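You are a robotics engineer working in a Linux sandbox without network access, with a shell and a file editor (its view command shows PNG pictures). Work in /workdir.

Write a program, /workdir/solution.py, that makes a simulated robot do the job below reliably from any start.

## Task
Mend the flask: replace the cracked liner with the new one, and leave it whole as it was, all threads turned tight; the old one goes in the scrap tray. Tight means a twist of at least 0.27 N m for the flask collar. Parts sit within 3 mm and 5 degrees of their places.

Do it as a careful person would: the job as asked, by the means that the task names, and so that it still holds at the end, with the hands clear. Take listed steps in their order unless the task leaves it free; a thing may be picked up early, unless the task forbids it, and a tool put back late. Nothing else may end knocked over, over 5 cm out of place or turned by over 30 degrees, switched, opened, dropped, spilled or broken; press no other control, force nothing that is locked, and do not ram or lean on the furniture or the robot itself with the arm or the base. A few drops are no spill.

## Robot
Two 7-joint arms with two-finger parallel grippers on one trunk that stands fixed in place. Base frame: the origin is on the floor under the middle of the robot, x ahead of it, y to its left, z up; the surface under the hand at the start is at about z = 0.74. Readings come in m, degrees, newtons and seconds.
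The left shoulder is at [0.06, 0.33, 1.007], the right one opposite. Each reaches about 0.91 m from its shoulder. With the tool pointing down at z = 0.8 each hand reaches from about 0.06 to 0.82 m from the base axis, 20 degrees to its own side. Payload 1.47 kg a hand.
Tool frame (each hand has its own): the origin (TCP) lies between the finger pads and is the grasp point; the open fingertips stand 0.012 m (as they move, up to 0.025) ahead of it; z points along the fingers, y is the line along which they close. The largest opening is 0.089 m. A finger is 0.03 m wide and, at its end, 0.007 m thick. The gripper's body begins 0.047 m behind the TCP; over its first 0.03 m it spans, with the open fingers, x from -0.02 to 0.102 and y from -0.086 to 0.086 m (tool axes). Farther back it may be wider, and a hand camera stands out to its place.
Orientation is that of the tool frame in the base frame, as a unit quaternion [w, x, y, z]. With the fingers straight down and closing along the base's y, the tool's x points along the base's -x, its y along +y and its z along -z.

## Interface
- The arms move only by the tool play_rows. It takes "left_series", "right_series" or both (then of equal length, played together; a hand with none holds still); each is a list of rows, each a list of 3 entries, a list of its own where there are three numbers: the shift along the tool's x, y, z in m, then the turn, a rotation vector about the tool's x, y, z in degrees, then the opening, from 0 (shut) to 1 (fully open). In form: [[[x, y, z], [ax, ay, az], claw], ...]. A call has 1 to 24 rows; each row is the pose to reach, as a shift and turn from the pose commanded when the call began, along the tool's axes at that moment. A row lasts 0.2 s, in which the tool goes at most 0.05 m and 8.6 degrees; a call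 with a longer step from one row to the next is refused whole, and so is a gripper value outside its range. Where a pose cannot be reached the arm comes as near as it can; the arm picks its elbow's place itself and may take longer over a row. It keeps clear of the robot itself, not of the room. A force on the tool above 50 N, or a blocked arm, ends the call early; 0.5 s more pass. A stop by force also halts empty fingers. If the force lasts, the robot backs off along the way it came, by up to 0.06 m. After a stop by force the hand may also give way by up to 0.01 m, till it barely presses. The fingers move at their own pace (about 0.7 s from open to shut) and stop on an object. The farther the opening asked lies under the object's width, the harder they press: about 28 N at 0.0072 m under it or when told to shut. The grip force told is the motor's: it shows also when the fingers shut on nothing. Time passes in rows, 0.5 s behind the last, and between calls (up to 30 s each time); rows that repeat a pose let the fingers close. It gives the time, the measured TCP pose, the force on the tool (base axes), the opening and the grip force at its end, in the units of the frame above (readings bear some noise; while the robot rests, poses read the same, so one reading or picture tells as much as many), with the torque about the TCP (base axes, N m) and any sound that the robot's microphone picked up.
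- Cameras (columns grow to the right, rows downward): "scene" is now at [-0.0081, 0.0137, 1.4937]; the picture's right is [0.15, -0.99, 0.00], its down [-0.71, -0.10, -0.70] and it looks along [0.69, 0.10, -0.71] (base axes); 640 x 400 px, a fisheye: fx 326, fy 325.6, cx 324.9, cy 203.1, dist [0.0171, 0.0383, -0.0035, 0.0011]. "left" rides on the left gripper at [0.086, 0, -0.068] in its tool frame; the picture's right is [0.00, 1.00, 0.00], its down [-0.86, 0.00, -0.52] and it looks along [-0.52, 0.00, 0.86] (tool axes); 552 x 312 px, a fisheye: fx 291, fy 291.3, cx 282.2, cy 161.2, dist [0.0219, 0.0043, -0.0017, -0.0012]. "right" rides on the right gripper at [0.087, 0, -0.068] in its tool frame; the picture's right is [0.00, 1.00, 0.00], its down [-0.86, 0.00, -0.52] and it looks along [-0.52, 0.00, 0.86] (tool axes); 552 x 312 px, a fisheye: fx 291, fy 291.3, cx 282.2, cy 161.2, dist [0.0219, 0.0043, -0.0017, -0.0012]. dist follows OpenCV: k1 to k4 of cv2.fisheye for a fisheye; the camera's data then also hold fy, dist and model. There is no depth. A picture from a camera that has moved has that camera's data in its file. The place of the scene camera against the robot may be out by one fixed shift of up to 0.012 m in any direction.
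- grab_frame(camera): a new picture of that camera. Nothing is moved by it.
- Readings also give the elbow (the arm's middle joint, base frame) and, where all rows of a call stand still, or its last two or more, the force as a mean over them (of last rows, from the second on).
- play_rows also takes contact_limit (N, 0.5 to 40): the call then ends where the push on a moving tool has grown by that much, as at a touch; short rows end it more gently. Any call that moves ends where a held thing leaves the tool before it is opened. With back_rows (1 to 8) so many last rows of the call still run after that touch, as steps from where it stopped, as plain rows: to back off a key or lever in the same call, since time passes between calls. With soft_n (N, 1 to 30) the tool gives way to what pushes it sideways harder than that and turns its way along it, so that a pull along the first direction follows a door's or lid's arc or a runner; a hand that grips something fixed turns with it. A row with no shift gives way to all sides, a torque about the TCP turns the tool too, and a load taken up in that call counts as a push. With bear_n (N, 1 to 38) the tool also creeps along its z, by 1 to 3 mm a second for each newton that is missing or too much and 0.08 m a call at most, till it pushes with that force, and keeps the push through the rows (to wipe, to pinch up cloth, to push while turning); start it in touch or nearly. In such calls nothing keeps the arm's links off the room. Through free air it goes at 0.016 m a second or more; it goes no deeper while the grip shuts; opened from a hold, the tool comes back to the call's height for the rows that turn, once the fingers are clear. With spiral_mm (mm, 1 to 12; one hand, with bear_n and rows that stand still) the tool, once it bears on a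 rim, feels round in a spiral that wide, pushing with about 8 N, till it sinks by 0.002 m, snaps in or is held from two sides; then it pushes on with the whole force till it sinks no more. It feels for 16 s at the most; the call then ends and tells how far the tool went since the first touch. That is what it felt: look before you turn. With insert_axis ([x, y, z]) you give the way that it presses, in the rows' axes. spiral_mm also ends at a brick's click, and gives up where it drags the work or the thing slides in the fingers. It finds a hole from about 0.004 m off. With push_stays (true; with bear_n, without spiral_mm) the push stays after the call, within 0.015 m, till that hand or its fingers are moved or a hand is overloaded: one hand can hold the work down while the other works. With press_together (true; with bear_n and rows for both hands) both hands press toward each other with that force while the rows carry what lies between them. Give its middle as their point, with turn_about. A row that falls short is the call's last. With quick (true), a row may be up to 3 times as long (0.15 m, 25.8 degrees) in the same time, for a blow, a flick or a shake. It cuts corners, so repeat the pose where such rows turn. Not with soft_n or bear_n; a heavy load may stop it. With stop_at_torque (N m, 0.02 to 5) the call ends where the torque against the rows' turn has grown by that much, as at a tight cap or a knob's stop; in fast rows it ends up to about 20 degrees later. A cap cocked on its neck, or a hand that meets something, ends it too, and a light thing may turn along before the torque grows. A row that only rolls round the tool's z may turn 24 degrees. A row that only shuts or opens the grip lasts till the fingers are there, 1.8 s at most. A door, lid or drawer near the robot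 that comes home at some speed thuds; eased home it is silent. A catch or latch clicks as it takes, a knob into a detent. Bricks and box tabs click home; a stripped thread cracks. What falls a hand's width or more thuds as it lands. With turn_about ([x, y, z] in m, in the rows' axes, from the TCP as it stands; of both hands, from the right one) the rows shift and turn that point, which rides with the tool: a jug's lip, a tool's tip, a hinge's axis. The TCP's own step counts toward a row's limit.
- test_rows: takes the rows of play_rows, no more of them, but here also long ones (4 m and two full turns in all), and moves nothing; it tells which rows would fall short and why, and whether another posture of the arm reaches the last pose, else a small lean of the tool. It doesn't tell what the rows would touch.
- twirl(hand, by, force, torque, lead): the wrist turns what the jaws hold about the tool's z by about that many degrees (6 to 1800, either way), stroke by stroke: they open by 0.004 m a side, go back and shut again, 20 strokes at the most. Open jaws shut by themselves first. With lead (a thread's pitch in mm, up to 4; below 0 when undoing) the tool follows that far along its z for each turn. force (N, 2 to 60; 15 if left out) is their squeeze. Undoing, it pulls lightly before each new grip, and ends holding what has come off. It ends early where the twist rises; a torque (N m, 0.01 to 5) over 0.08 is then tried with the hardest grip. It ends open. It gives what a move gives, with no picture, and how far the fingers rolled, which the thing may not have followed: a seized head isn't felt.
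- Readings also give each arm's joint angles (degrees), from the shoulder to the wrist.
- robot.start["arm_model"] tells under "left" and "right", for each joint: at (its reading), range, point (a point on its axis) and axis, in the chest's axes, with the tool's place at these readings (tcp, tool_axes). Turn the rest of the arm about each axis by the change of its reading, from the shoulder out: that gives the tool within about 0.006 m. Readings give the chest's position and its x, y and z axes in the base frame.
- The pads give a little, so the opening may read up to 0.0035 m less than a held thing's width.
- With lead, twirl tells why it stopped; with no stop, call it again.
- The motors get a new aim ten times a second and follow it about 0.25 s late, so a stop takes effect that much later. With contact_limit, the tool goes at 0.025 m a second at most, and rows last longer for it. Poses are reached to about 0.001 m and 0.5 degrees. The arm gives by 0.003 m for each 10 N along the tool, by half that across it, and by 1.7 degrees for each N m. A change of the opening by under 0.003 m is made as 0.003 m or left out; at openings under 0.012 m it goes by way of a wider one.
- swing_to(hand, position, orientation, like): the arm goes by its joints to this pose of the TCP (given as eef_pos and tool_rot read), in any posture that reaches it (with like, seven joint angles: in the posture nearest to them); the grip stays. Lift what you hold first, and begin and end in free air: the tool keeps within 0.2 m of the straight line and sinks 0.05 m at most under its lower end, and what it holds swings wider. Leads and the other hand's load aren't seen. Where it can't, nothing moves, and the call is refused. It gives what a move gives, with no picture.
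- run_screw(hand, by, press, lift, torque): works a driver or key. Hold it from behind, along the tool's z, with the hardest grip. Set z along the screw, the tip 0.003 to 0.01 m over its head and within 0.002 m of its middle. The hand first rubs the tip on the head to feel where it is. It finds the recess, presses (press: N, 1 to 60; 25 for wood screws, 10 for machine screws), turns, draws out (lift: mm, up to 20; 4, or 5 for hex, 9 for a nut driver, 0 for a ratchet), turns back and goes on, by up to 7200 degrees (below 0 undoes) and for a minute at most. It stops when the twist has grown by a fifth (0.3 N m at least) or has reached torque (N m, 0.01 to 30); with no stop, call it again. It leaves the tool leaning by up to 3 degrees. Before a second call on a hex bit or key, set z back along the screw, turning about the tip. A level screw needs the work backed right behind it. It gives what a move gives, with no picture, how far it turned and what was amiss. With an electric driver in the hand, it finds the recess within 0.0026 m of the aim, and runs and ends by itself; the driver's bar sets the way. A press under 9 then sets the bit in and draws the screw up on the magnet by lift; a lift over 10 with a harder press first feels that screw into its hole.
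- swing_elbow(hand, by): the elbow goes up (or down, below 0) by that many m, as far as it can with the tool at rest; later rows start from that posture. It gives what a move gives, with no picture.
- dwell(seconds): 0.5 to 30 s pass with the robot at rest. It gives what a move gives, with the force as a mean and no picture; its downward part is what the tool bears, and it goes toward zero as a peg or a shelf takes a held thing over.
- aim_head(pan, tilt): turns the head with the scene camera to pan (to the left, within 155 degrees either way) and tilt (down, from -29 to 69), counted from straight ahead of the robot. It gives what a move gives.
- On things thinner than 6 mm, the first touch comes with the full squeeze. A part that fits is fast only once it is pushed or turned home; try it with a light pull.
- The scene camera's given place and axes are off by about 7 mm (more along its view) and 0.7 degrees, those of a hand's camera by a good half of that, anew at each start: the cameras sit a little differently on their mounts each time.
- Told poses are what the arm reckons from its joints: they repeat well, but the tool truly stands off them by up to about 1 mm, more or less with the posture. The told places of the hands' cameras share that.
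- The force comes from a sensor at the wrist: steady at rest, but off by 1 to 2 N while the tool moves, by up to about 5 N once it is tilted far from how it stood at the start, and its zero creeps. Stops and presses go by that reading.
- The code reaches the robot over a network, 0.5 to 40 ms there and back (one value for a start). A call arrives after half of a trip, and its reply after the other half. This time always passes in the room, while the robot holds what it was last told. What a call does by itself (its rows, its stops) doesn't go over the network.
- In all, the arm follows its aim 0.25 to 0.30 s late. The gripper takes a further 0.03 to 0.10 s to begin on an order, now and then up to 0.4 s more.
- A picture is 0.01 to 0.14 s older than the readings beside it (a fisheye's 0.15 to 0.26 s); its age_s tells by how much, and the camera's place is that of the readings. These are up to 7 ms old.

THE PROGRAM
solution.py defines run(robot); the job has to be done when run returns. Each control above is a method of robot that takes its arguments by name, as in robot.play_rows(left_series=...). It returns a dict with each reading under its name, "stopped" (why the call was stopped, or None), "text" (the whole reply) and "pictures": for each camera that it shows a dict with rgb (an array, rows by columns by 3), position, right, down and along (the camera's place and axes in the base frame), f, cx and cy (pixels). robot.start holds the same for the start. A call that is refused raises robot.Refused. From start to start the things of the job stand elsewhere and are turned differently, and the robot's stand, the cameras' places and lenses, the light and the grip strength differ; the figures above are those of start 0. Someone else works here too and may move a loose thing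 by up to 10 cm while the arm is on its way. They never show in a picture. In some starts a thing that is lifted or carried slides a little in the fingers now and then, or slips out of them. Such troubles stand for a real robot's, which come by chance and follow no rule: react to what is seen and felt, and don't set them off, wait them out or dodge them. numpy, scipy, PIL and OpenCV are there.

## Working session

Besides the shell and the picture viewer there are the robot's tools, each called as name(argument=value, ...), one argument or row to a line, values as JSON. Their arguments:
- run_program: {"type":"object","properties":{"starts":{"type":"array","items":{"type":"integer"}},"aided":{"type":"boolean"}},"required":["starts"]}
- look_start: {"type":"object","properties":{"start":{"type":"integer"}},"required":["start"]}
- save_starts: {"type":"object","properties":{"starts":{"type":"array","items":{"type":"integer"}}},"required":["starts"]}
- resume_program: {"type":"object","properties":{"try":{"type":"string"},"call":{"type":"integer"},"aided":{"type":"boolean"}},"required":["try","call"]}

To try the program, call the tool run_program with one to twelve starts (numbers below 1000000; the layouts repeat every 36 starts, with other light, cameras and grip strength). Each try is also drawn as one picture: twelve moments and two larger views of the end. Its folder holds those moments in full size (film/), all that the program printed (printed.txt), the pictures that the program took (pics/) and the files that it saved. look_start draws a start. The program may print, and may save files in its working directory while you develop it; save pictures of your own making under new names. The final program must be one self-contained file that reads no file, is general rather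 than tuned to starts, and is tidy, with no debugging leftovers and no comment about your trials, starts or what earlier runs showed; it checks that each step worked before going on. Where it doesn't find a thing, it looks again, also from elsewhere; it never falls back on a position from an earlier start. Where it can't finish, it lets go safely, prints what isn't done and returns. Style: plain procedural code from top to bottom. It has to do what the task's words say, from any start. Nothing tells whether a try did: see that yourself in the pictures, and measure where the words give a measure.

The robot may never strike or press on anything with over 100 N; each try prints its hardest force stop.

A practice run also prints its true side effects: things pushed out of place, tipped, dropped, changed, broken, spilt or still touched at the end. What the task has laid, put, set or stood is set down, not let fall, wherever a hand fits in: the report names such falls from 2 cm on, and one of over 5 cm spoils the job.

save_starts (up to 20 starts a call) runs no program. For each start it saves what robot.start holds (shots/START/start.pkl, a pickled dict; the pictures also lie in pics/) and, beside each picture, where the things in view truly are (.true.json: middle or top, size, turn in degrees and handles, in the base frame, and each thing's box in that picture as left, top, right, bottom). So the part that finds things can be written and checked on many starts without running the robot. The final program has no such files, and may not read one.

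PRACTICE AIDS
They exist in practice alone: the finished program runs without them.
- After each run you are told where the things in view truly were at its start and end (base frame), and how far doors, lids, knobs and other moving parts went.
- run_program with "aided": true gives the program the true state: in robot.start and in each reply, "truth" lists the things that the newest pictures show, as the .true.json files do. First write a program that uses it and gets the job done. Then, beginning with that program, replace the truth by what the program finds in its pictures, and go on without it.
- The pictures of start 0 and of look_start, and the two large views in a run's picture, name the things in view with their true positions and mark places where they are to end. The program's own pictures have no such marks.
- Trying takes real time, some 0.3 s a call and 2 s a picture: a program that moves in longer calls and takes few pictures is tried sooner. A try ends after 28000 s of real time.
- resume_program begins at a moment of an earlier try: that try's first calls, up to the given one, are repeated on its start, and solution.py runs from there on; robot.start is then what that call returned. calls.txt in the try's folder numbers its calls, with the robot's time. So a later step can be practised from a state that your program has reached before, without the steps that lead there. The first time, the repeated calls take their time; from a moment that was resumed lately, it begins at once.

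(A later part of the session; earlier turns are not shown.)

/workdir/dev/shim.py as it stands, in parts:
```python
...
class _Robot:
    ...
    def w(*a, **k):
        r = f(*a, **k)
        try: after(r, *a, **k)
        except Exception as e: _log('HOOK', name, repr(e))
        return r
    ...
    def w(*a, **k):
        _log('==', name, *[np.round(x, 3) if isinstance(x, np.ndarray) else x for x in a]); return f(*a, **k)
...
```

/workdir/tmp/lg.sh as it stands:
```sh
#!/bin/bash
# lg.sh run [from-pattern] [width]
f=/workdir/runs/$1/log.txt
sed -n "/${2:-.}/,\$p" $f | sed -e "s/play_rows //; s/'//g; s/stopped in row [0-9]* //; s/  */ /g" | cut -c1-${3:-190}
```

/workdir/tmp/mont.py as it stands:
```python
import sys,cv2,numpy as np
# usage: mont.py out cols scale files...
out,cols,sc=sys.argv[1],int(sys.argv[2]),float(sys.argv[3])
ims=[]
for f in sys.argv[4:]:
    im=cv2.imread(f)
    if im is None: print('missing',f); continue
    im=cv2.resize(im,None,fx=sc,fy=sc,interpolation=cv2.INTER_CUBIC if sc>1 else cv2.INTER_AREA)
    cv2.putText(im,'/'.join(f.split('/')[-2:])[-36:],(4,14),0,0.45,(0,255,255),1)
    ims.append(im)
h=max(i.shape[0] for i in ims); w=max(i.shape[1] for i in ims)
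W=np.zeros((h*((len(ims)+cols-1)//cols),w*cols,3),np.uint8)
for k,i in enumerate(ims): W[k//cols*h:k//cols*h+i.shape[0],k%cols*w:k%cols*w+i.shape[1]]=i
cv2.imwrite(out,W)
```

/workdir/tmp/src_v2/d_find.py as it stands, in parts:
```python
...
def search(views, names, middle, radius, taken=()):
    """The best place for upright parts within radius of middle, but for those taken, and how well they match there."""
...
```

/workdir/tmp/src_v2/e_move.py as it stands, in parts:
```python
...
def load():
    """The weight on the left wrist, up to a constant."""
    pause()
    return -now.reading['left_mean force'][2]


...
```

run_program(
  starts=[13,14,16,17,18,19,20,21,22,23,24,25],
  aided=true,
)

```text
start 13: the program ran to its end; ended at 747 s after 375 calls; force stops 0; side effects: none; picture: runs/045_start13/film.png
truly, at the start (base frame, m): flask shell middle [0.728, 0.244, 0.808], turned -93.0 degrees; new liner middle [0.65, 0.457, 0.838], turned -121.0 degrees; flask cup middle [0.727, 0.222, 0.939], turned -93.0 degrees; flask collar middle [0.727, 0.222, 0.898], turned -93.0 degrees; scrap tray top [0.572, -0.009, 0.744], turned -58.0 degrees; scrap tray middle [0.572, -0.009, 0.755], turned -58.0 degrees
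truly, at the end (base frame, m): flask shell middle [0.73, 0.241, 0.808], turned -91.0 degrees; flask cup middle [0.729, 0.218, 0.939], turned -92.0 degrees; flask collar middle [0.729, 0.219, 0.898], turned 103.0 degrees; cracked liner middle [0.551, 0.001, 0.833], turned -88.0 degrees; scrap tray top [0.572, -0.009, 0.744], turned -58.0 degrees
done

start 14: the program ran to its end; ended at 435 s after 226 calls; force stops 0; side effects: wj liner on the floor; wj shell is still touched; picture: runs/045_start14/film.png
truly, at the start (base frame, m): flask shell middle [0.63, 0.018, 0.808], turned -130.0 degrees; new liner middle [0.518, 0.328, 0.838], turned -19.0 degrees; flask cup middle [0.615, 0.001, 0.939], turned -130.0 degrees; flask collar middle [0.615, 0.001, 0.898], turned -130.0 degrees; scrap tray top [0.588, -0.165, 0.744], turned -97.0 degrees; soap bar middle [0.39, -0.31, 0.751], turned -97.0 degrees
truly, at the end (base frame, m): flask shell middle [0.44, 0.102, 0.808], turned -111.0 degrees; new liner middle [2.48, 0.977, 0.033], turned 117.0 degrees; neck seal middle [0.356, 0.504, 0.746], turned -2.0 degrees; stopper middle [0.316, 0.238, 0.759], turned 112.0 degrees; flask cup middle [0.62, 0.118, 0.763], turned -71.0 degrees; flask collar middle [0.323, 0.391, 0.776], turned 149.0 degrees; cracked liner middle [0.542, 0.53, 0.829], turned -54.0 degrees; scrap tray top [0.588, -0.165, 0.744], turned -97.0 degrees; flask board middle [0.523, 0.367, 0.754], turned -95.0 degrees; scrap tray middle [0.588, -0.165, 0.755], turned -97.0 degrees; mate flask leaflet middle [0.893, 0.092, 0.873], turned -92.0 degrees; soap bar middle [0.39, -0.31, 0.751], turned -97.0 degrees
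Not done: Stuck('the new liner could not be picked up')

start 16: the program ran to its end; ended at 355 s after 172 calls; force stops 0; side effects: wj shell is still touched; wj liner cracked is still touched; picture: runs/045_start16/film.png
truly, at the start (base frame, m): flask shell middle [0.565, 0.216, 0.808], turned -46.0 degrees; new liner middle [0.558, 0.39, 0.838], turned -137.0 degrees; flask cup middle [0.58, 0.2, 0.939], turned -46.0 degrees; flask collar middle [0.58, 0.2, 0.898], turned -46.0 degrees; scrap tray top [0.561, -0.02, 0.744], turned -98.0 degrees; soap bar middle [0.39, -0.21, 0.751], turned -97.0 degrees; scrap tray middle [0.561, -0.02, 0.755], turned -98.0 degrees; brass frog middle [0.53, -0.33, 0.776], turned -93.0 degrees
truly, at the end (base frame, m): flask shell middle [0.426, 0.18, 0.808], turned -54.0 degrees; new liner middle [0.558, 0.39, 0.838], turned -137.0 degrees; neck seal middle [0.383, 0.542, 0.746], turned 30.0 degrees; stopper middle [0.388, 0.402, 0.759], turned -11.0 degrees; flask cup middle [0.34, 0.321, 0.763], turned 166.0 degrees; flask collar middle [0.299, 0.463, 0.776], turned 76.0 degrees; cracked liner middle [0.44, 0.162, 0.837], turned -57.0 degrees; scrap tray top [0.561, -0.02, 0.744], turned -98.0 degrees; scrap tray middle [0.561, -0.02, 0.755], turned -98.0 degrees; flask board middle [0.583, 0.462, 0.754], turned -80.0 degrees; soap bar middle [0.39, -0.21, 0.751], turned -97.0 degrees; mate flask leaflet middle [0.885, 0.154, 0.873], turned -98.0 degrees
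Not done: Stuck('the old liner could not be gripped')

start 17: the program ran to its end; ended at 343 s after 173 calls; force stops 0; side effects: wj shell is still touched; picture: runs/045_start17/film.png
truly, at the start (base frame, m): flask shell middle [0.634, 0.219, 0.808], turned -53.0 degrees; new liner middle [0.626, 0.429, 0.838], turned 179.0 degrees; flask cup middle [0.647, 0.201, 0.939], turned -53.0 degrees; flask collar middle [0.647, 0.201, 0.898], turned -53.0 degrees; scrap tray top [0.626, -0.016, 0.744], turned -63.0 degrees; soap bar middle [0.44, -0.21, 0.751], turned -97.0 degrees; scrap tray middle [0.626, -0.016, 0.755], turned -63.0 degrees
truly, at the end (base frame, m): flask shell middle [0.419, 0.092, 0.808], turned -49.0 degrees; new liner middle [0.626, 0.429, 0.838], turned 179.0 degrees; neck seal middle [0.435, 0.075, 0.904], turned -34.0 degrees; stopper middle [0.356, 0.256, 0.759], turned 50.0 degrees; flask cup middle [0.46, 0.264, 0.763], turned 65.0 degrees; flask collar middle [0.396, 0.36, 0.776], turned 10.0 degrees; cracked liner middle [0.434, 0.076, 0.837], turned -50.0 degrees; scrap tray top [0.626, -0.016, 0.744], turned -63.0 degrees; scrap tray middle [0.626, -0.016, 0.755], turned -63.0 degrees; brass frog middle [0.58, -0.33, 0.776], turned -93.0 degrees
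Not done: Stuck('the old liner could not be gripped')

start 18: the program ran to its end; ended at 415 s after 226 calls; force stops 0; side effects: wj shell is still touched; picture: runs/045_start18/film.png
truly, at the start (base frame, m): flask shell middle [0.668, 0.063, 0.808], turned -108.0 degrees; new liner middle [0.558, 0.306, 0.838], turned -120.0 degrees; flask cup middle [0.661, 0.043, 0.939], turned -108.0 degrees; flask collar middle [0.661, 0.043, 0.898], turned -108.0 degrees; scrap tray top [0.551, -0.131, 0.744], turned -83.0 degrees; soap bar middle [0.39, -0.31, 0.751], turned -97.0 degrees; scrap tray middle [0.551, -0.131, 0.755], turned -83.0 degrees
truly, at the end (base frame, m): flask shell middle [0.435, 0.103, 0.808], turned -89.0 degrees; new liner middle [0.563, 0.405, 0.782], turned 143.0 degrees; neck seal middle [0.414, 0.487, 0.746], turned -41.0 degrees; stopper middle [0.622, 0.136, 0.759], turned -77.0 degrees; flask cup middle [0.357, 0.255, 0.763], turned 148.0 degrees; flask collar middle [0.309, 0.44, 0.776], turned 29.0 degrees; cracked liner middle [0.692, 0.503, 0.829], turned -42.0 degrees; scrap tray top [0.551, -0.131, 0.744], turned -83.0 degrees; scrap tray middle [0.551, -0.131, 0.755], turned -83.0 degrees; flask board middle [0.531, 0.365, 0.754], turned -67.0 degrees; soap bar middle [0.39, -0.31, 0.751], turned -97.0 degrees; mate flask leaflet middle [0.885, 0.067, 0.873], turned -90.0 degrees
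Not done: Stuck('the new liner could not be picked up')

start 19: the program ran to its end; ended at 359 s after 170 calls; force stops 0; side effects: wj shell is still touched; picture: runs/045_start19/film.png
truly, at the start (base frame, m): flask shell middle [0.556, 0.12, 0.808], turned -96.0 degrees; new liner middle [0.593, 0.464, 0.838], turned 142.0 degrees; flask cup middle [0.553, 0.098, 0.939], turned -96.0 degrees; flask collar middle [0.553, 0.098, 0.898], turned -96.0 degrees; scrap tray top [0.577, -0.082, 0.744], turned -104.0 degrees; flask board middle [0.5, 0.43, 0.754], turned -107.0 degrees
truly, at the end (base frame, m): flask shell middle [0.434, 0.127, 0.808], turned -88.0 degrees; new liner middle [0.593, 0.464, 0.838], turned 142.0 degrees; neck seal middle [0.434, 0.105, 0.904], turned -83.0 degrees; stopper middle [0.629, 0.249, 0.759], turned -67.0 degrees; flask cup middle [0.332, 0.264, 0.763], turned 147.0 degrees; flask collar middle [0.299, 0.465, 0.776], turned 33.0 degrees; cracked liner middle [0.434, 0.105, 0.837], turned -82.0 degrees; scrap tray top [0.577, -0.082, 0.744], turned -104.0 degrees; scrap tray middle [0.577, -0.082, 0.755], turned -104.0 degrees; soap bar middle [0.39, -0.21, 0.751], turned -97.0 degrees; flask board middle [0.5, 0.43, 0.754], turned -107.0 degrees; mate flask leaflet middle [0.829, 0.287, 0.873], turned -98.0 degrees
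Not done: Stuck('the old liner could not be gripped')

start 20: the program ran to its end; ended at 800 s after 382 calls; force stops 0; side effects: none; picture: runs/045_start20/film.png
truly, at the start (base frame, m): flask shell middle [0.536, 0.19, 0.808], turned -93.0 degrees; new liner middle [0.601, 0.392, 0.838], turned -52.0 degrees; flask cup middle [0.535, 0.168, 0.939], turned -93.0 degrees; flask collar middle [0.535, 0.168, 0.898], turned -93.0 degrees; scrap tray top [0.688, -0.079, 0.744], turned -90.0 degrees; soap bar middle [0.44, -0.21, 0.751], turned -97.0 degrees
truly, at the end (base frame, m): flask shell middle [0.537, 0.19, 0.808], turned -92.0 degrees; flask cup middle [0.536, 0.167, 0.939], turned -95.0 degrees; flask collar middle [0.536, 0.168, 0.898], turned -69.0 degrees; cracked liner middle [0.65, -0.07, 0.833], turned -88.0 degrees; scrap tray top [0.688, -0.079, 0.744], turned -90.0 degrees
done

start 21: the program ran to its end; ended at 727 s after 372 calls; force stops 0; side effects: none; picture: runs/045_start21/film.png
truly, at the start (base frame, m): flask shell middle [0.619, 0.207, 0.808], turned -54.0 degrees; new liner middle [0.747, 0.471, 0.838], turned 114.0 degrees; flask cup middle [0.632, 0.189, 0.939], turned -54.0 degrees; flask collar middle [0.632, 0.189, 0.898], turned -54.0 degrees; scrap tray top [0.702, 0.019, 0.744], turned -106.0 degrees
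truly, at the end (base frame, m): flask shell middle [0.624, 0.209, 0.808], turned -61.0 degrees; flask cup middle [0.635, 0.189, 0.939], turned -55.0 degrees; flask collar middle [0.635, 0.189, 0.898], turned -66.0 degrees; cracked liner middle [0.707, 0.038, 0.833], turned -45.0 degrees; scrap tray top [0.702, 0.019, 0.744], turned -106.0 degrees
done

start 22: the program ran to its end; ended at 835 s after 402 calls; force stops 0; side effects: none; picture: runs/045_start22/film.png
truly, at the start (base frame, m): flask shell middle [0.681, -0.036, 0.808], turned -85.0 degrees; new liner middle [0.649, 0.314, 0.838], turned 106.0 degrees; flask cup middle [0.683, -0.058, 0.939], turned -85.0 degrees; flask collar middle [0.683, -0.058, 0.898], turned -85.0 degrees; scrap tray top [0.599, -0.225, 0.744], turned -93.0 degrees; soap bar middle [0.44, -0.36, 0.751], turned -97.0 degrees; scrap tray middle [0.599, -0.225, 0.755], turned -93.0 degrees
truly, at the end (base frame, m): flask shell middle [0.678, -0.041, 0.808], turned -81.0 degrees; flask cup middle [0.682, -0.062, 0.939], turned -173.0 degrees; flask collar middle [0.682, -0.063, 0.898], turned -61.0 degrees; cracked liner middle [0.527, -0.217, 0.833], turned -75.0 degrees; scrap tray top [0.599, -0.225, 0.744], turned -93.0 degrees
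done

start 23: the program ran to its end; ended at 751 s after 375 calls; force stops 0; side effects: none; picture: runs/045_start23/film.png
truly, at the start (base frame, m): flask shell middle [0.618, 0.066, 0.808], turned -89.0 degrees; new liner middle [0.695, 0.328, 0.838], turned -43.0 degrees; flask cup middle [0.619, 0.044, 0.939], turned -89.0 degrees; flask collar middle [0.619, 0.044, 0.898], turned -89.0 degrees; scrap tray top [0.646, -0.17, 0.744], turned -74.0 degrees
truly, at the end (base frame, m): flask shell middle [0.623, 0.062, 0.808], turned -93.0 degrees; flask cup middle [0.621, 0.04, 0.939], turned -91.0 degrees; flask collar middle [0.622, 0.041, 0.898], turned -74.0 degrees; cracked liner middle [0.588, -0.206, 0.833], turned -83.0 degrees; scrap tray top [0.646, -0.17, 0.744], turned -74.0 degrees
done

start 24: the program ran to its end; ended at 730 s after 381 calls; force stops 0; side effects: none; picture: runs/045_start24/film.png
truly, at the start (base frame, m): flask shell middle [0.664, 0.131, 0.808], turned -79.0 degrees; new liner middle [0.704, 0.485, 0.838], turned -125.0 degrees; flask cup middle [0.669, 0.109, 0.939], turned -79.0 degrees; flask collar middle [0.669, 0.109, 0.898], turned -79.0 degrees; scrap tray top [0.616, -0.064, 0.744], turned -95.0 degrees
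truly, at the end (base frame, m): flask shell middle [0.667, 0.127, 0.808], turned -79.0 degrees; flask cup middle [0.672, 0.106, 0.939], turned 120.0 degrees; flask collar middle [0.672, 0.106, 0.898], turned -57.0 degrees; cracked liner middle [0.607, -0.062, 0.833], turned -70.0 degrees; scrap tray top [0.616, -0.064, 0.744], turned -95.0 degrees
done

start 25: the program ran to its end; ended at 725 s after 371 calls; force stops 0; side effects: none; picture: runs/045_start25/film.png
truly, at the start (base frame, m): flask shell middle [0.6, 0.012, 0.808], turned -88.0 degrees; new liner middle [0.538, 0.312, 0.838], turned -32.0 degrees; flask cup middle [0.6, -0.01, 0.939], turned -88.0 degrees; flask collar middle [0.6, -0.01, 0.898], turned -88.0 degrees; scrap tray top [0.565, -0.166, 0.744], turned -78.0 degrees
truly, at the end (base frame, m): flask shell middle [0.601, 0.01, 0.808], turned -88.0 degrees; flask cup middle [0.602, -0.011, 0.939], turned -81.0 degrees; flask collar middle [0.602, -0.012, 0.898], turned -83.0 degrees; cracked liner middle [0.579, -0.164, 0.833], turned -79.0 degrees; scrap tray top [0.565, -0.166, 0.744], turned -78.0 degrees; flask board middle [0.529, 0.315, 0.754], turned -117.0 degrees; brass frog middle [0.53, -0.48, 0.776], turned -93.0 degrees
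done
```

```bash
cd /workdir; for s in 14 18; do echo "--- $s"; tmp/lg.sh 045_start$s "put_on new" 200 | head -16; done; for s in 16 17 19; do echo "--- $s"; tmp/lg.sh 045_start$s "take_seal_off" 220 | head -16; done
```

```text
--- 14
 388 #182 == put_on new liner
 395 #188 search v28 liner 1 0.01 [0.5207 0.3254 0.741 ] score 0.16 err [ -21.3 -204.6 9. ] tilt 0
 397 #191 search v29 liner 1 0.13 [0.5918 0.3239 0.741 ] score 0.53 err [ 49.8 -206.1 9. ] tilt 0
 401 #195 search v30 liner 1 0.01 [0.6114 0.3246 0.741 ] score 0.60 err [ 69.4 -205.4 9. ] tilt 0
 404 #200 search v31 liner 1 0.01 [0.6216 0.3248 0.741 ] score 0.55 err [ 79.6 -205.2 9. ] tilt 0
 412 #205 close_on False 0.058 0.0 [ 0. 4. 0. 130. -0. 15. 0.] [-0.2, -0.3, 0.1]
 416 #210 search v32 liner 1 0.01 [0.624 0.3257 0.741 ] score 0.48 err [ 82. -204.3 9. ] tilt 0
 423 #215 close_on False 0.058 0.0 [ 0. 5. 0. 130. 0. 15. -0.] [-0.8, -0.1, -0.3]
 427 #220 search v33 liner 1 0.01 [0.6232 0.317 0.741 ] score 0.50 err [ 81.2 -213. 9. ] tilt 0
 434 #225 close_on False 0.058 0.0 [ 1. 5. 0. 130. -2. 15. 2.] [-0.5, -0.1, -0.1]
--- 18
 370 #182 == put_on new liner
 376 #188 search v28 liner 1 0.01 [0.5578 0.3044 0.741 ] score 0.28 err [ -5.2 -100.6 56. ] tilt 90
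 378 #191 search v29 liner 1 0.13 [0.6071 0.3471 0.741 ] score 0.59 err [ 44.1 -57.9 56. ] tilt 90
 382 #195 search v30 liner 1 0.01 [0.6281 0.3527 0.741 ] score 0.52 err [ 65.1 -52.3 56. ] tilt 90
 385 #200 search v31 liner 1 0.01 [0.6385 0.3557 0.741 ] score 0.47 err [ 75.5 -49.3 56. ] tilt 90
 392 #205 close_on False 0.058 0.1 [ 0. 8. -3. 127. 1. 16. -1.] [0.5, -0.6, 0.3]
 396 #210 search v32 liner 1 0.01 [0.6387 0.3602 0.741 ] score 0.52 err [ 75.7 -44.8 56. ] tilt 90
 403 #215 close_on False 0.058 0.2 [ 0. 8. -3. 127. 2. 16. -2.] [0.4, -0.7, -0.3]
 406 #220 search v33 liner 1 0.01 [0.6398 0.3611 0.741 ] score 0.49 err [ 76.8 -43.9 56. ] tilt 90
 414 #225 close_on False 0.058 0.0 [ -0. 8. -3. 126. 1. 16. -1.] [-0.1, -0.7, 0.4]
--- 16
 280 #119 == take_seal_off
 298 #131 see_top v21 [liner] shift [0.6 0.5 0. ] err [ 0.9 -0.8 -0. ] tilt 0
 300 #134 touch [take_seal_off, run] [0.4393, 0.1641, 0.9513]
 306 #137 [move, shift_by, take_seal_off] [(right hand): the held thing left the tool; the commanded pose is now the measured one] L [0.4391, 0.1644, 0.9543] w 0.0228 R [0.4223, 0.1426, 0.9366]
 310 #140 look v22 L [0.439, 0.1642, 0.9538] 0.0147 [-0.6, -0.8, 0.2] R [0.4228, 0.1427, 0.9363] 0.0423 [2.4, -2.3, -1.6] [0.43, 0.152, 0.932] 14 [0.443, 0.157, 0.837] 0
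 323 #147 shell 0.0783 233 [ -8. 61. 53. 131. 159. 69. 140.]
 323 #147 == stand seal [0.38 0.544 0.582]
 330 #152 held v23 seal kept 0.25 [-1.1 -1. 0. -0. ] slid 0.49 [ 6.7 -0.7 10.7 -17.6] SLID err [2.6 4.6 9.6] tilt 13
 332 #154 touch [shift_by, stand] [0.3655, 0.5494, 0.7722]
 334 #156 held v24 seal kept 0.49 [-0.5 -0.1 0. 0. ] slid 0.68 [ -1. -1.6 -10.2 -6.7] SLID err [ 0.8 -0.2 -0.8] tilt 19
 335 #158 touch [shift_by, stand] [0.364, 0.5492, 0.7736]
 341 #162 look v25 L [0.3649, 0.5476, 0.7691] 0.0231 [-4.8, -1.2, 13.3] R [0.4287, 0.1489, 0.8197] 0.0783 [1.5, -2.4, -2.0] [0.383, 0.542, 0.749] 9 None None
 343 #165 look v26 L [0.3659, 0.5467, 0.7963] 0.0228 [-0.2, 0.2, 0.2] R [0.4287, 0.149, 0.8197] 0.0783 [1.0, -2.9, -2.2] [0.383, 0.542, 0.746] 0 None None
 345 #166 q [ 50. 36. -105. 147. -107. -40. 115.]
 345 #166 == take_off old liner
 353 #172 touch [close_on, take_off] [0.4292, 0.151, 0.9514]
--- 17
 271 #118 == take_seal_off
 287 #130 see_top v21 [liner] shift [1.2 0.2 0. ] err [ 0.9 -0.7 -0. ] tilt 0
 289 #133 touch [take_seal_off, run] [0.4455, 0.0872, 0.9513]
 296 #137 [grip, take_seal_off, run] [(left hand): the held thing left the tool; the commanded pose is now the measured one] L [0.4455, 0.0872, 0.9513] w 0.0 R [0.4253, 0.0679, 0.9364]
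 298 #139 look v22 L [0.4454, 0.0872, 0.9513] 0.0 [-0.1, -0.2, 0.3] R [0.4254, 0.068, 0.9364] 0.0445 [1.1, 1.2, 0.5] [0.433, 0.076, 0.924] 21 [0.433, 0.076, 0.837] 1
 310 #146 shell 0.0793 227 [-14. 53. 50. 142. 158. 77. 144.]
 310 #146 == stand seal [0.548 0.24 0.582]
 316 #151 held v23 seal kept -0.05 [ 0.1 -0.5 0. -0. ] slid 0.04 [10. -0.1 15.5 16.7] SLID no truth
 318 #153 touch [shift_by, stand] [0.5458, 0.2639, 0.7675]
 320 #155 held v24 seal kept 0.02 [ 1.6 -0.1 -0. 0. ] slid 0.18 [-3.9 -0.6 3.5 19.6] SLID no truth
 322 #157 touch [shift_by, stand] [0.5491, 0.2626, 0.7684]
 327 #161 look v25 L [0.5494, 0.2622, 0.7688] 0.0231 [-6.2, 4.8, 18.9] R [0.4319, 0.0747, 0.8196] 0.0793 [1.7, -0.2, 0.7] [0.435, 0.076, 0.904] 2 [0.434, 0.076, 0.837] 0
 329 #164 look v26 L [0.5485, 0.26, 0.7915] 0.0229 [0.1, 0.2, 0.0] R [0.4319, 0.0747, 0.8195] 0.0793 [0.7, -0.8, 0.5] [0.435, 0.076, 0.904] 2 [0.434, 0.076, 0.837] 0
 330 #165 q [ 17. 42. -8. 76. -1. 97. -11.]
 330 #165 == take_off old liner
 343 #173 close_on False 0.0577 0.0 [ 33. -16. 2. 152. 1. 14. -1.] [-0.3, -0.2, 0.0]
--- 19
 283 #119 == take_seal_off
 300 #131 see_top v21 [liner] shift [-1.2 1.1 0. ] err [-1.2 1.1 -0. ] tilt 0
 302 #134 touch [take_seal_off, run] [0.4444, 0.1161, 0.9513]
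 308 #137 [move, shift_by, take_seal_off] [(right hand): the held thing left the tool; the commanded pose is now the measured one] L [0.4438, 0.1163, 0.9511] w 0.0228 R [0.428, 0.0959, 0.9364]
 312 #140 look v22 L [0.4439, 0.1162, 0.9512] 0.0 [-0.1, -0.3, -0.2] R [0.428, 0.0959, 0.9362] 0.0392 [0.6, 0.2, 0.2] [0.434, 0.104, 0.904] 3 [0.434, 0.104, 0.837] 0
 324 #147 shell 0.0796 229 [-21. 66. 57. 137. 155. 69. 133.]
 324 #147 == stand seal [0.348 0.568 0.582]
 332 #152 held v23 seal kept 0.04 [-1.3 0.3 -0. -0. ] slid 0.19 [ -7.5 -0.2 -15.3 -16.1] SLID no truth
 334 #154 touch [shift_by, stand] [0.3272, 0.575, 0.7677]
 340 #156 touch [shift_by, strip_seal] [0.3276, 0.5742, 0.7681]
 343 #158 look v24 L [0.3272, 0.5744, 0.7681] 0.0228 [1.4, -1.2, 3.6] R [0.434, 0.1026, 0.8203] 0.0796 [0.5, -1.3, -0.1] None None None None
 345 #161 look v25 L [0.3265, 0.5752, 0.7969] 0.0228 [0.2, 0.0, -0.6] R [0.434, 0.1027, 0.8203] 0.0796 [0.7, -1.4, -0.3] None None None None
 346 #162 q [-19. -19. -24. 159. -33. 28. 55.]
 346 #162 == take_off old liner
 359 #170 close_on False 0.058 0.1 [ 31. -19. 0. 155. 0. 13. -0.] [-0.2, -0.1, -0.3]
```

```bash
cd /workdir; for s in 14 18; do echo "--- $s"; tmp/lg.sh 045_start$s "." 170 | grep -v -E "search|held|look v|see_top" | sed -n 1,40p | grep -E "==|heard|thud| q |close_on|stopped" | cut -c1-170; python3 - <<EOF
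exec(open('/workdir/dev/off.py').read())
for f in sorted(glob.glob('/workdir/runs/045_start$s/v*.pkl')):
    d = pickle.load(open(f,'rb')); t = [x for x in d['truth'] if x['name']=='new liner' and 'centre' in x]
    if t: print(f[-8:-4], round(d['r']['t']), t[0]['centre'], t[0].get('tilt'), end='; ')
print()
EOF
done
```

```text
--- 14
 0 #0 == survey
 31 #18 == set_up_flask
 58 #35 == carry_flask [0.436 0.08 0.74 ] 227.47689926065163
 68 #43 == calibrate_left
 93 #61 == take_off cup
 104 #67 close_on True 0.0559 28.0 [ 30. -3. 4. 123. 0. 60. -99.] [-0.2, -0.4, 0.2]
 108 #69 == stand cup [0.62 0.12 0.564]
 120 #78 q [ 25. 33. -6. 94. 4. 53. -73.]
 120 #78 == take_off stopper
 129 #85 close_on True 0.0393 27.9 [ 29. -3. 5. 122. 0. 62. -99.] [-0.2, -0.4, 0.2]
 132 #87 == stand stopper [0.316 0.232 0.566]
 149 #97 q [ -6. -30. 36. 162. 13. 48. 105.]
 149 #97 == take_off collar
 163 #106 close_on True 0.0479 27.8 [ 27. -2. 6. 124. 0. 59. -99.] [0.1, 0.1, 0.4]
 282 #108 q [ 14. -4. 18. 122. 3. 62. 155.]
 286 #110 == stand collar [0.324 0.392 0.618]
 299 #119 q [ -6. -35. -7. 162. -6. 53. 145.]
 299 #119 == take_seal_off
 340 #147 == stand seal [0.356 0.504 0.582]
 360 #162 q [ -9. -17. -23. 154. -10. 42. 46.]
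 360 #162 == take_off old liner
 370 #171 close_on True 0.032 28.1 [ 32. -16. 1. 153. 1. 14. -1.] [-0.4, -0.4, 0.0]
 376 #173 == stand old liner [0.54 0.528 0.732]
 380 #176 [move, stand, take_off] [heard: thud, thud] L [0.5396, 0.5277, 0.9676] w 0.032 R [0.432, 0.0792, 0.82]
 388 #182 q [ -0. -10. -23. 137. -9. 21. 7.]
v001 8 [0.518, 0.328, 0.838] 0; v002 10 [0.518, 0.328, 0.838] 0; v003 13 [0.518, 0.328, 0.838] 0; v004 16 [0.518, 0.328, 0.838] 0; v005 18 [0.518, 0.328, 0.838] 0; v006 40 [0.518, 0.328, 0.838] 0; v007 44 [0.518, 0.328, 0.838] 0; v008 47 [0.518, 0.328, 0.838] 0; v009 51 [0.518, 0.328, 0.838] 0; v010 66 [0.518, 0.328, 0.838] 0; v011 74 [0.518, 0.328, 0.838] 0; v012 78 [0.518, 0.328, 0.838] 0; v013 82 [0.518, 0.328, 0.838] 0; v014 86 [0.518, 0.328, 0.838] 0; v015 88 [0.518, 0.328, 0.838] 0; v016 93 [0.518, 0.328, 0.838] 0; v017 113 [0.518, 0.328, 0.838] 0; v018 143 [0.518, 0.328, 0.838] 0; v019 158 [0.518, 0.328, 0.838] 0; v020 293 [0.518, 0.328, 0.838] 0; v021 316 [0.518, 0.328, 0.838] 0; v022 328 [0.518, 0.328, 0.838] 0; v023 348 [0.518, 0.328, 0.838] 0; v024 356 [0.518, 0.328, 0.838] 0; v025 359 [0.518, 0.328, 0.838] 0; v026 370 [0.518, 0.328, 0.838] 0; v027 382 [2.064, 0.876, 0.033] 90; v028 395 [2.48, 0.977, 0.033] 90; v029 397 [2.48, 0.977, 0.033] 90; v030 401 [2.48, 0.977, 0.033] 90; v031 404 [2.48, 0.977, 0.033] 90; v032 416 [2.48, 0.977, 0.033] 90; v033 427 [2.48, 0.977, 0.033] 90; 
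--- 18
 0 #0 == survey
 32 #18 == set_up_flask
 61 #35 == carry_flask [0.436 0.08 0.74 ] 227.47689926065163
 73 #43 == calibrate_left
 97 #61 == take_off cup
 108 #67 close_on True 0.0564 27.9 [ 30. -3. 3. 123. 0. 60. -99.] [0.1, -0.5, 0.2]
 112 #69 == stand cup [0.356 0.256 0.564]
 129 #79 q [ -9. -20. 25. 160. 13. 39. 110.]
 129 #79 == take_off stopper
 142 #86 close_on True 0.0392 28.0 [ 28. -3. 6. 122. 0. 62. -99.] [0.3, -0.6, 0.2]
 145 #88 == stand stopper [0.62 0.136 0.566]
 158 #97 q [ 23. 31. -5. 95. 3. 54. -102.]
 158 #97 == take_off collar
 169 #106 close_on True 0.048 28.2 [ 29. -2. 4. 124. 0. 58. -99.] [0.8, -1.1, 0.7]
 263 #108 q [ 16. -3. 17. 122. 1. 61. 150.]
 267 #110 == stand collar [0.308 0.44 0.618]
 280 #119 q [-12. -36. -14. 163. -9. 52. 147.]
 280 #119 == take_seal_off
 321 #147 == stand seal [0.412 0.488 0.582]
 340 #162 q [ 0. -6. -26. 144. -4. 41. 1.]
 340 #162 == take_off old liner
 350 #171 close_on True 0.0328 27.9 [ 32. -16. 2. 153. 1. 13. -1.] [0.6, -0.1, -0.1]
 356 #173 == stand old liner [0.692 0.504 0.732]
 370 #182 q [ 5. 18. -22. 105. 13. 29. -9.]
 370 #182 == put_on new liner
v001 8 [0.558, 0.306, 0.838] 0; v002 11 [0.558, 0.306, 0.838] 0; v003 13 [0.558, 0.306, 0.838] 0; v004 17 [0.558, 0.306, 0.838] 0; v005 20 [0.558, 0.306, 0.838] 0; v006 42 [0.558, 0.306, 0.838] 0; v007 46 [0.558, 0.306, 0.838] 0; v008 50 [0.558, 0.306, 0.838] 0; v009 54 [0.558, 0.306, 0.838] 0; v010 70 [0.558, 0.306, 0.838] 0; v011 78 [0.558, 0.306, 0.838] 0; v012 82 [0.558, 0.306, 0.838] 0; v013 86 [0.558, 0.306, 0.838] 0; v014 90 [0.558, 0.306, 0.838] 0; v015 92 [0.558, 0.306, 0.838] 0; v016 97 [0.558, 0.306, 0.838] 0; v017 123 [0.558, 0.306, 0.838] 0; v018 151 [0.558, 0.306, 0.838] 0; v019 164 [0.558, 0.306, 0.838] 0; v020 274 [0.558, 0.306, 0.838] 0; v021 298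 [0.558, 0.306, 0.838] 0; v022 309 [0.558, 0.306, 0.838] 0; v023 328 [0.558, 0.306, 0.838] 0; v024 336 [0.558, 0.306, 0.838] 0; v025 338 [0.558, 0.306, 0.838] 0; v026 350 [0.558, 0.306, 0.838] 0; v027 363 [0.563, 0.405, 0.782] 90; v028 376 [0.563, 0.405, 0.782] 90; v029 378 [0.563, 0.405, 0.782] 90; v030 382 [0.563, 0.405, 0.782] 90; v031 385 [0.563, 0.405, 0.782] 90; v032 396 [0.563, 0.405, 0.782] 90; v033 406 [0.563, 0.405, 0.782] 90; 
```

```bash
cd /workdir; python3 tmp/mont.py tmp/m.png 4 0.75 runs/045_start14/film/0[4-9]*.png runs/045_start14/film/1*.png runs/045_start18/film/0[4-9]*.png runs/045_start18/film/1*.png
```

```text
(no output)
```

View /workdir/tmp/m.png

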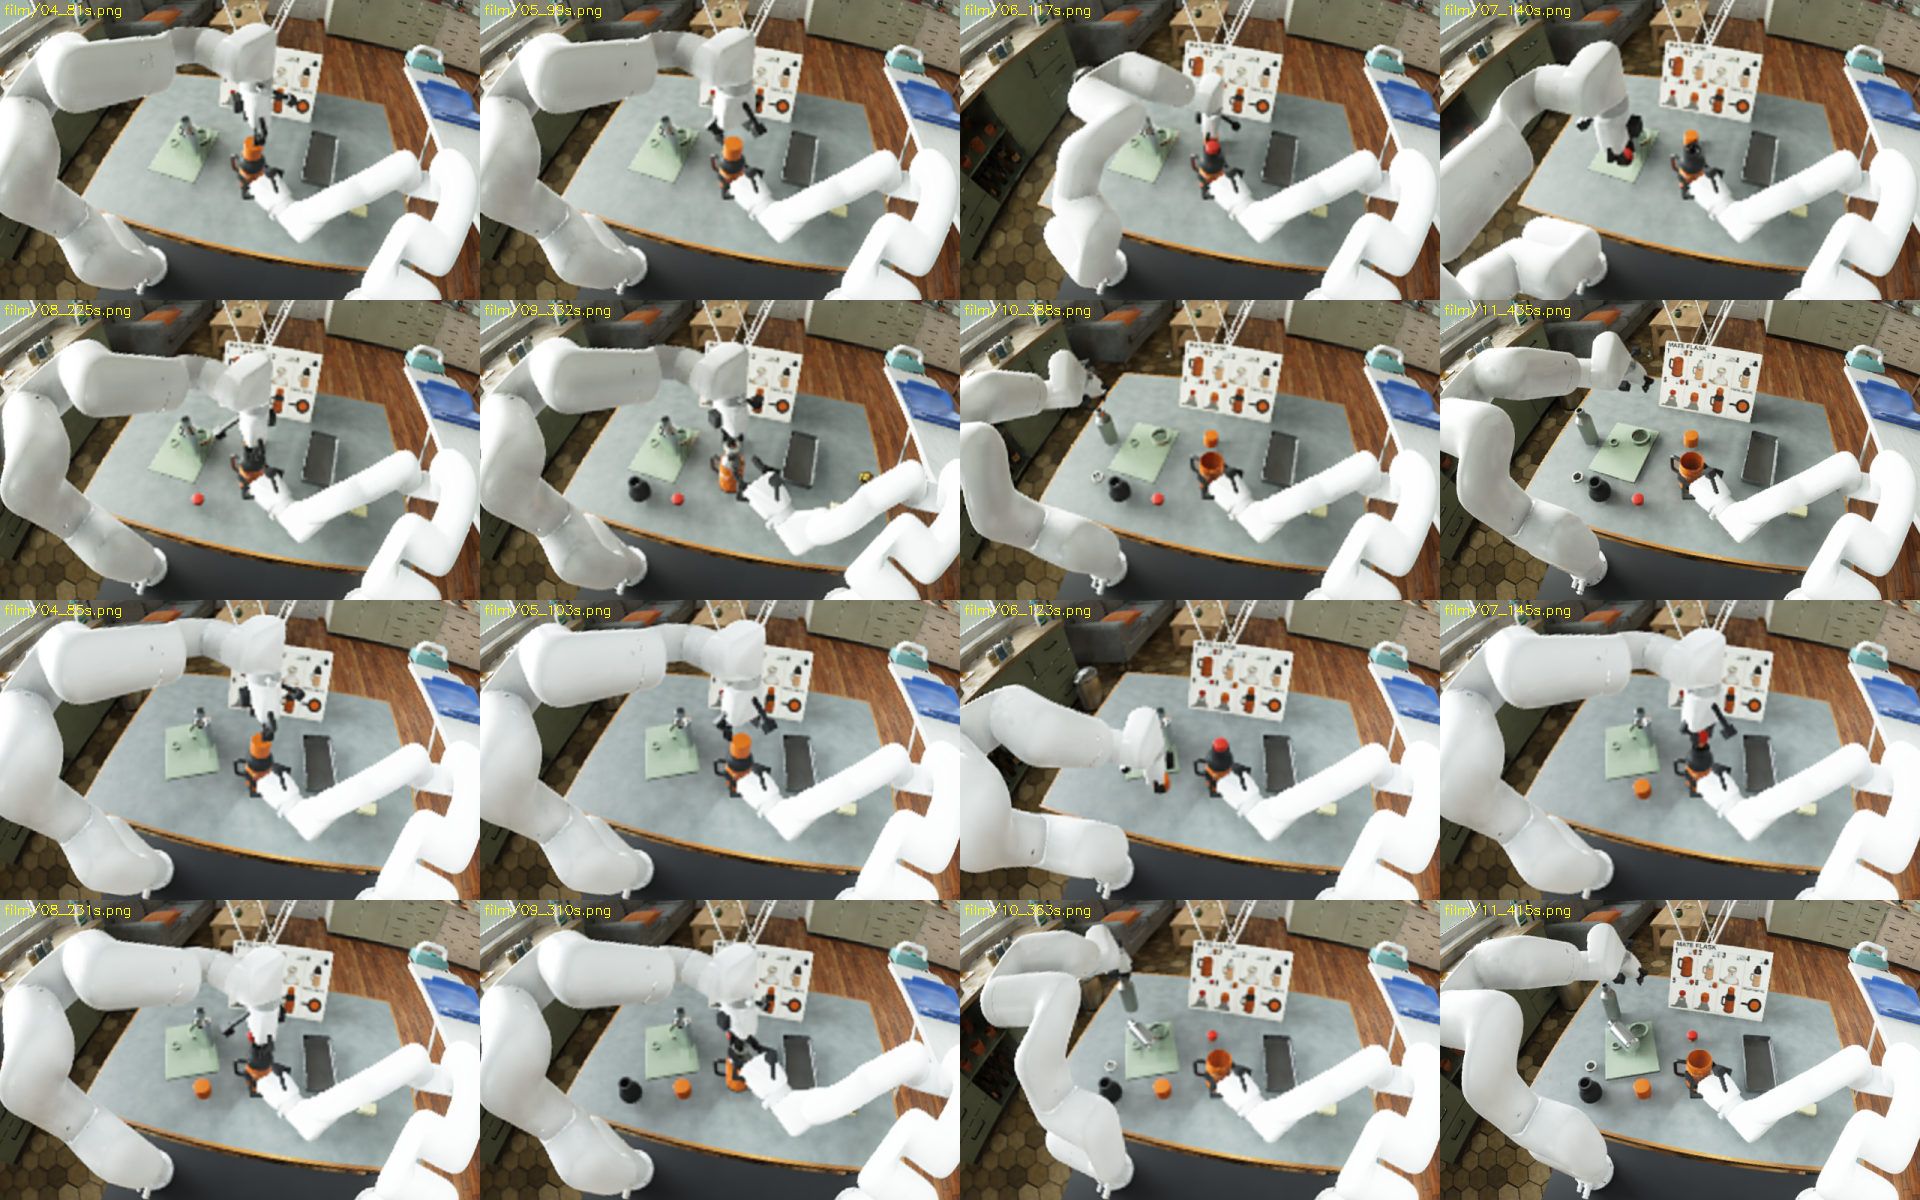

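```bash
cd /workdir; cat > tmp/stat.py <<'EOF'
import re, glob, sys, numpy as np
for d in sorted(glob.glob('/workdir/runs/%s_start*' % sys.argv[1]), key=lambda s: int(s.split('start')[1])):
    out = []; stage = ''
    try: L = open(d + '/log.txt').read().split('\n')
    except OSError: print(d, 'no log'); continue
    for l in L:
        nums = lambda s: [float(x) for x in re.findall(r'-?\d+\.?\d*(?:e-?\d+)?', s)]
        if '==' in l and 'stand' not in l and 'carry' not in l: stage = l.split('== ')[1][:22]
        if ' held v' in l:
            m = re.search(r'held (v\d+) (.*) kept (\S+) \[(.*?)\] slid (\S+) \[(.*?)\] (SLID)? *(?:err \[(.*?)\] tilt (\S+))?', l)
            x = nums(m[6]) if m[7] else nums(m[4]); e = nums(m[8]) if m[8] else None
            big = abs(x[2]) > 4 or abs(x[3]) > 3 or abs(x[0]) > 4
            bad = e and (max(map(abs, e[:2])) > 2.5 or abs(e[2]) > 2.5)
            if big or bad or float(m[5 if m[7] else 3]) < 0.45: out.append('%s %s %s x%s %s' % (m[1], m[2], m[5 if m[7] else 3], x, 'ERR%s t%s' % (e, m[9]) if bad else ''))
        elif 'search' in l:
            s = float(re.search(r'score (\S+)', l)[1]); m = re.search(r'err \[(.*?)\]', l); w = l.split()
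            if s < 0.4 or (m and w[5] == '1' and float(w[6]) <= 0.01 and max(map(abs, nums(m[1])[:2])) > 3): out.append('%s %s s%.2f e%s' % (w[3], w[4], s, nums(m[1])[:2] if m else ''))
        elif 'press_top' in l and 'touch' not in l and '[\'' not in l:
            if abs(nums(l.split('press_top')[1])[0]) > 1.2: out.append('%s press %s' % (stage, nums(l.split('press_top')[1])[0]))
        elif 'lower_in' in l and 'play_rows' in l: out.append(stage + ' SPIRAL')
        elif 'lower_in False' in l or 'close_on False' in l or 'REFUSED' in l or 'HOOK' in l or 'swing False' in l or 'Traceback' in l or '!!' in l: out.append(stage + ': ' + l[6:60].strip())
        elif 'play_rows' in l or 'swing_to' in l:
            if 'stands_twist' not in l: out.append(stage + ': ' + re.sub(r"['\[\]]", '', l[6:]).replace('play_rows', '').strip()[:110])
    print(d.split('start')[1] + ':', ' | '.join(out)[:int(sys.argv[2]) if len(sys.argv) > 2 else 900])
EOF
python3 tmp/stat.py 045
```

```text
13: v10 cup s0.33 e[1.1, 0.4] | put_on collar SPIRAL | v46 cup s0.38 e[1.2, 0.7]
14: v10 cup s0.25 e[1.6, 0.3] | v18 stopper 0.88 x[2.3, -0.2, -3.3, -8.4]  | take_seal_off: #137     move, shift_by, take_seal_off stopped in row 1 (right hand): the held thing left the tool; the comman | v26 old liner 0.66 x[2.2, 1.0, -0.0, -0.0] ERR[3.1, -1.9, 0.0] t0 | take_off old liner: #176     move, stand, take_off heard: thud, thud L 0.5396, 0.5277, 0.9676 w 0.032 R 0.432, 0.0792, 0.82 | v27 old liner 0.74 x[-0.8, 1.2, 2.7, -1.6] ERR[0.3, 0.3, 2.7] t0 | v28 liner s0.16 e[-21.3, -204.6] | v30 liner s0.60 e[69.4, -205.4] | v31 liner s0.55 e[79.6, -205.2] | put_on new liner: #205    close_on False 0.058 0.0 [  0.   4.   0. 130. | v32 liner s0.48 e[82.0, -204.3] | put_on new liner: #215    close_on False 0.058 0.0 [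  0.   5.   0. 130. | v33 liner s0.50 e[81.2, -213.0] | put_on new liner: #225    close_on False 0.058 0.0 [  1.   5.   0. 130.
16: v10 cup s0.24 e[-0.2, -0.0] | take_seal_off: #137     move, shift_by, take_seal_off stopped in row 1 (right hand): the held thing left the tool; the comman | v23 seal 0.49 x[6.7, -0.7, 10.7, -17.6] ERR[2.6, 4.6, 9.6] t13 | v24 seal 0.68 x[-1.0, -1.6, -10.2, -6.7]  | take_off old liner: #172    close_on False 0.0579 0.4 [ 25. -28.   1. 158.
17: v10 cup s0.36 e[2.0, 3.5] | take_seal_off: #137     grip, take_seal_off, run stopped in row 1 (left hand): the held thing left the tool; the commanded po | v23 seal 0.04 x[10.0, -0.1, 15.5, 16.7]  | v24 seal 0.18 x[-3.9, -0.6, 3.5, 19.6]  | take_off old liner: #173    close_on False 0.0577 0.0 [ 33. -16.   2. 152.
18: v10 cup s0.16 e[2.7, 4.3] | take_seal_off: #138     grip, take_seal_off, run stopped in row 1 (right hand): the held thing left the tool; the commanded p | v23 seal 0.70 x[-1.1, -0.8, -0.0, 0.0] ERR[-2.6, -0.1, -0.4] t0 | v28 liner s0.28 e[-5.2, -100.6] | v30 liner s0.52 e[65.1, -52.3] | v31 liner s0.47 e[75.5, -49.3] | put_on new liner: #205    close_on False 0.058 0.1 [  0.   8.  -3. 127. | v32 liner s0.52 e[75.7, -44.8] | put_on new liner: #215    close_on False 0.058 0.2 [  0.   8.  -3. 127. | v33 liner s0.49 e[76.8, -43.9] | put_on new liner: #225    close_on False 0.058 0.0 [ -0.   8.  -3. 126.
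19: v10 cup s0.17 e[2.5, 1.0] | take_seal_off: #137     move, shift_by, take_seal_off stopped in row 1 (right hand): the held thing left the tool; the comman | v23 seal 0.19 x[-7.5, -0.2, -15.3, -16.1]  | take_off old liner: #170    close_on False 0.058 0.1 [ 31. -19.   0. 155.
20: v10 cup s0.25 e[1.2, 0.9] | put_on new liner SPIRAL | put_on collar SPIRAL | v41 stopper 0.77 x[2.0, 0.7, -1.3, -9.5]  | put_on stopper SPIRAL | put_on cup SPIRAL | v46 cup s0.31 e[2.7, 0.1] | v48 old liner 0.44 x[-1.0, -0.3, -0.0, -0.0] 
21: v10 cup s0.30 e[0.3, 1.2] | take_seal_off: #137     grip, take_seal_off, run stopped in row 1 (right hand): the held thing left the tool; the commanded p | put_on collar SPIRAL
22: v10 cup s0.28 e[1.4, 2.2] | take_seal_off: #137     move, shift_by, take_seal_off stopped in row 1 (right hand): the held thing left the tool; the comman | v23 seal 0.77 x[0.1, -2.3, -4.2, 0.0]  | put_on collar SPIRAL | put_on collar press 1.6 | put_on stopper SPIRAL | v43 cup s0.01 e[88.6, 60.7] | put_on cup SPIRAL | put_on cup: #339    lower_in False [ 1.9 -2.5  9.8] | v47 cup 0.88 x[-0.9, -1.3, -0.5, 10.8]  | put_on cup SPIRAL | put_on cup: #346    lower_in False [ 1.6 -3.9  4.2] | put_on cup SPIRAL | v50 cup s0.20 e[1.2, 0.5]
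23: v10 cup s0.17 e[2.0, 2.2] | take_seal_off: #137     move, shift_by, take_seal_off stopped in row 1 (right hand): the held thing left the tool; the comman | v30 new liner 0.59 x[-8.5, 1.4, -11.3, 6.2] ERR[1.2, -0.6, -11.2] t1 | put_on new liner SPIRAL | put_on collar SPIRAL | v46 cup s0.30 e[2.8, 2.4]
24: v10 cup s0.36 e[0.5, 2.0] | take_seal_off: #138     move, shift_by, take_seal_off stopped in row 1 (right hand): the held thing left the tool; the comman | v41 stopper 0.73 x[1.8, -0.2, -9.1, -3.9]  | v43 cup s0.01 e[50.4, -48.0] | v48 cup s0.38 e[0.2, 0.8] | v51 old liner 0.38 x[0.2, -0.0, 0.0, 0.0] 
25: v10 cup s0.37 e[1.0, 1.7] | take_seal_off: #137     move, shift_by, take_seal_off stopped in row 1 (right hand): the held thing left the tool; the comman | v41 stopper 0.68 x[-2.0, 0.5, -4.4, -10.9] ERR[3.1, 3.8, -4.0] t0
```

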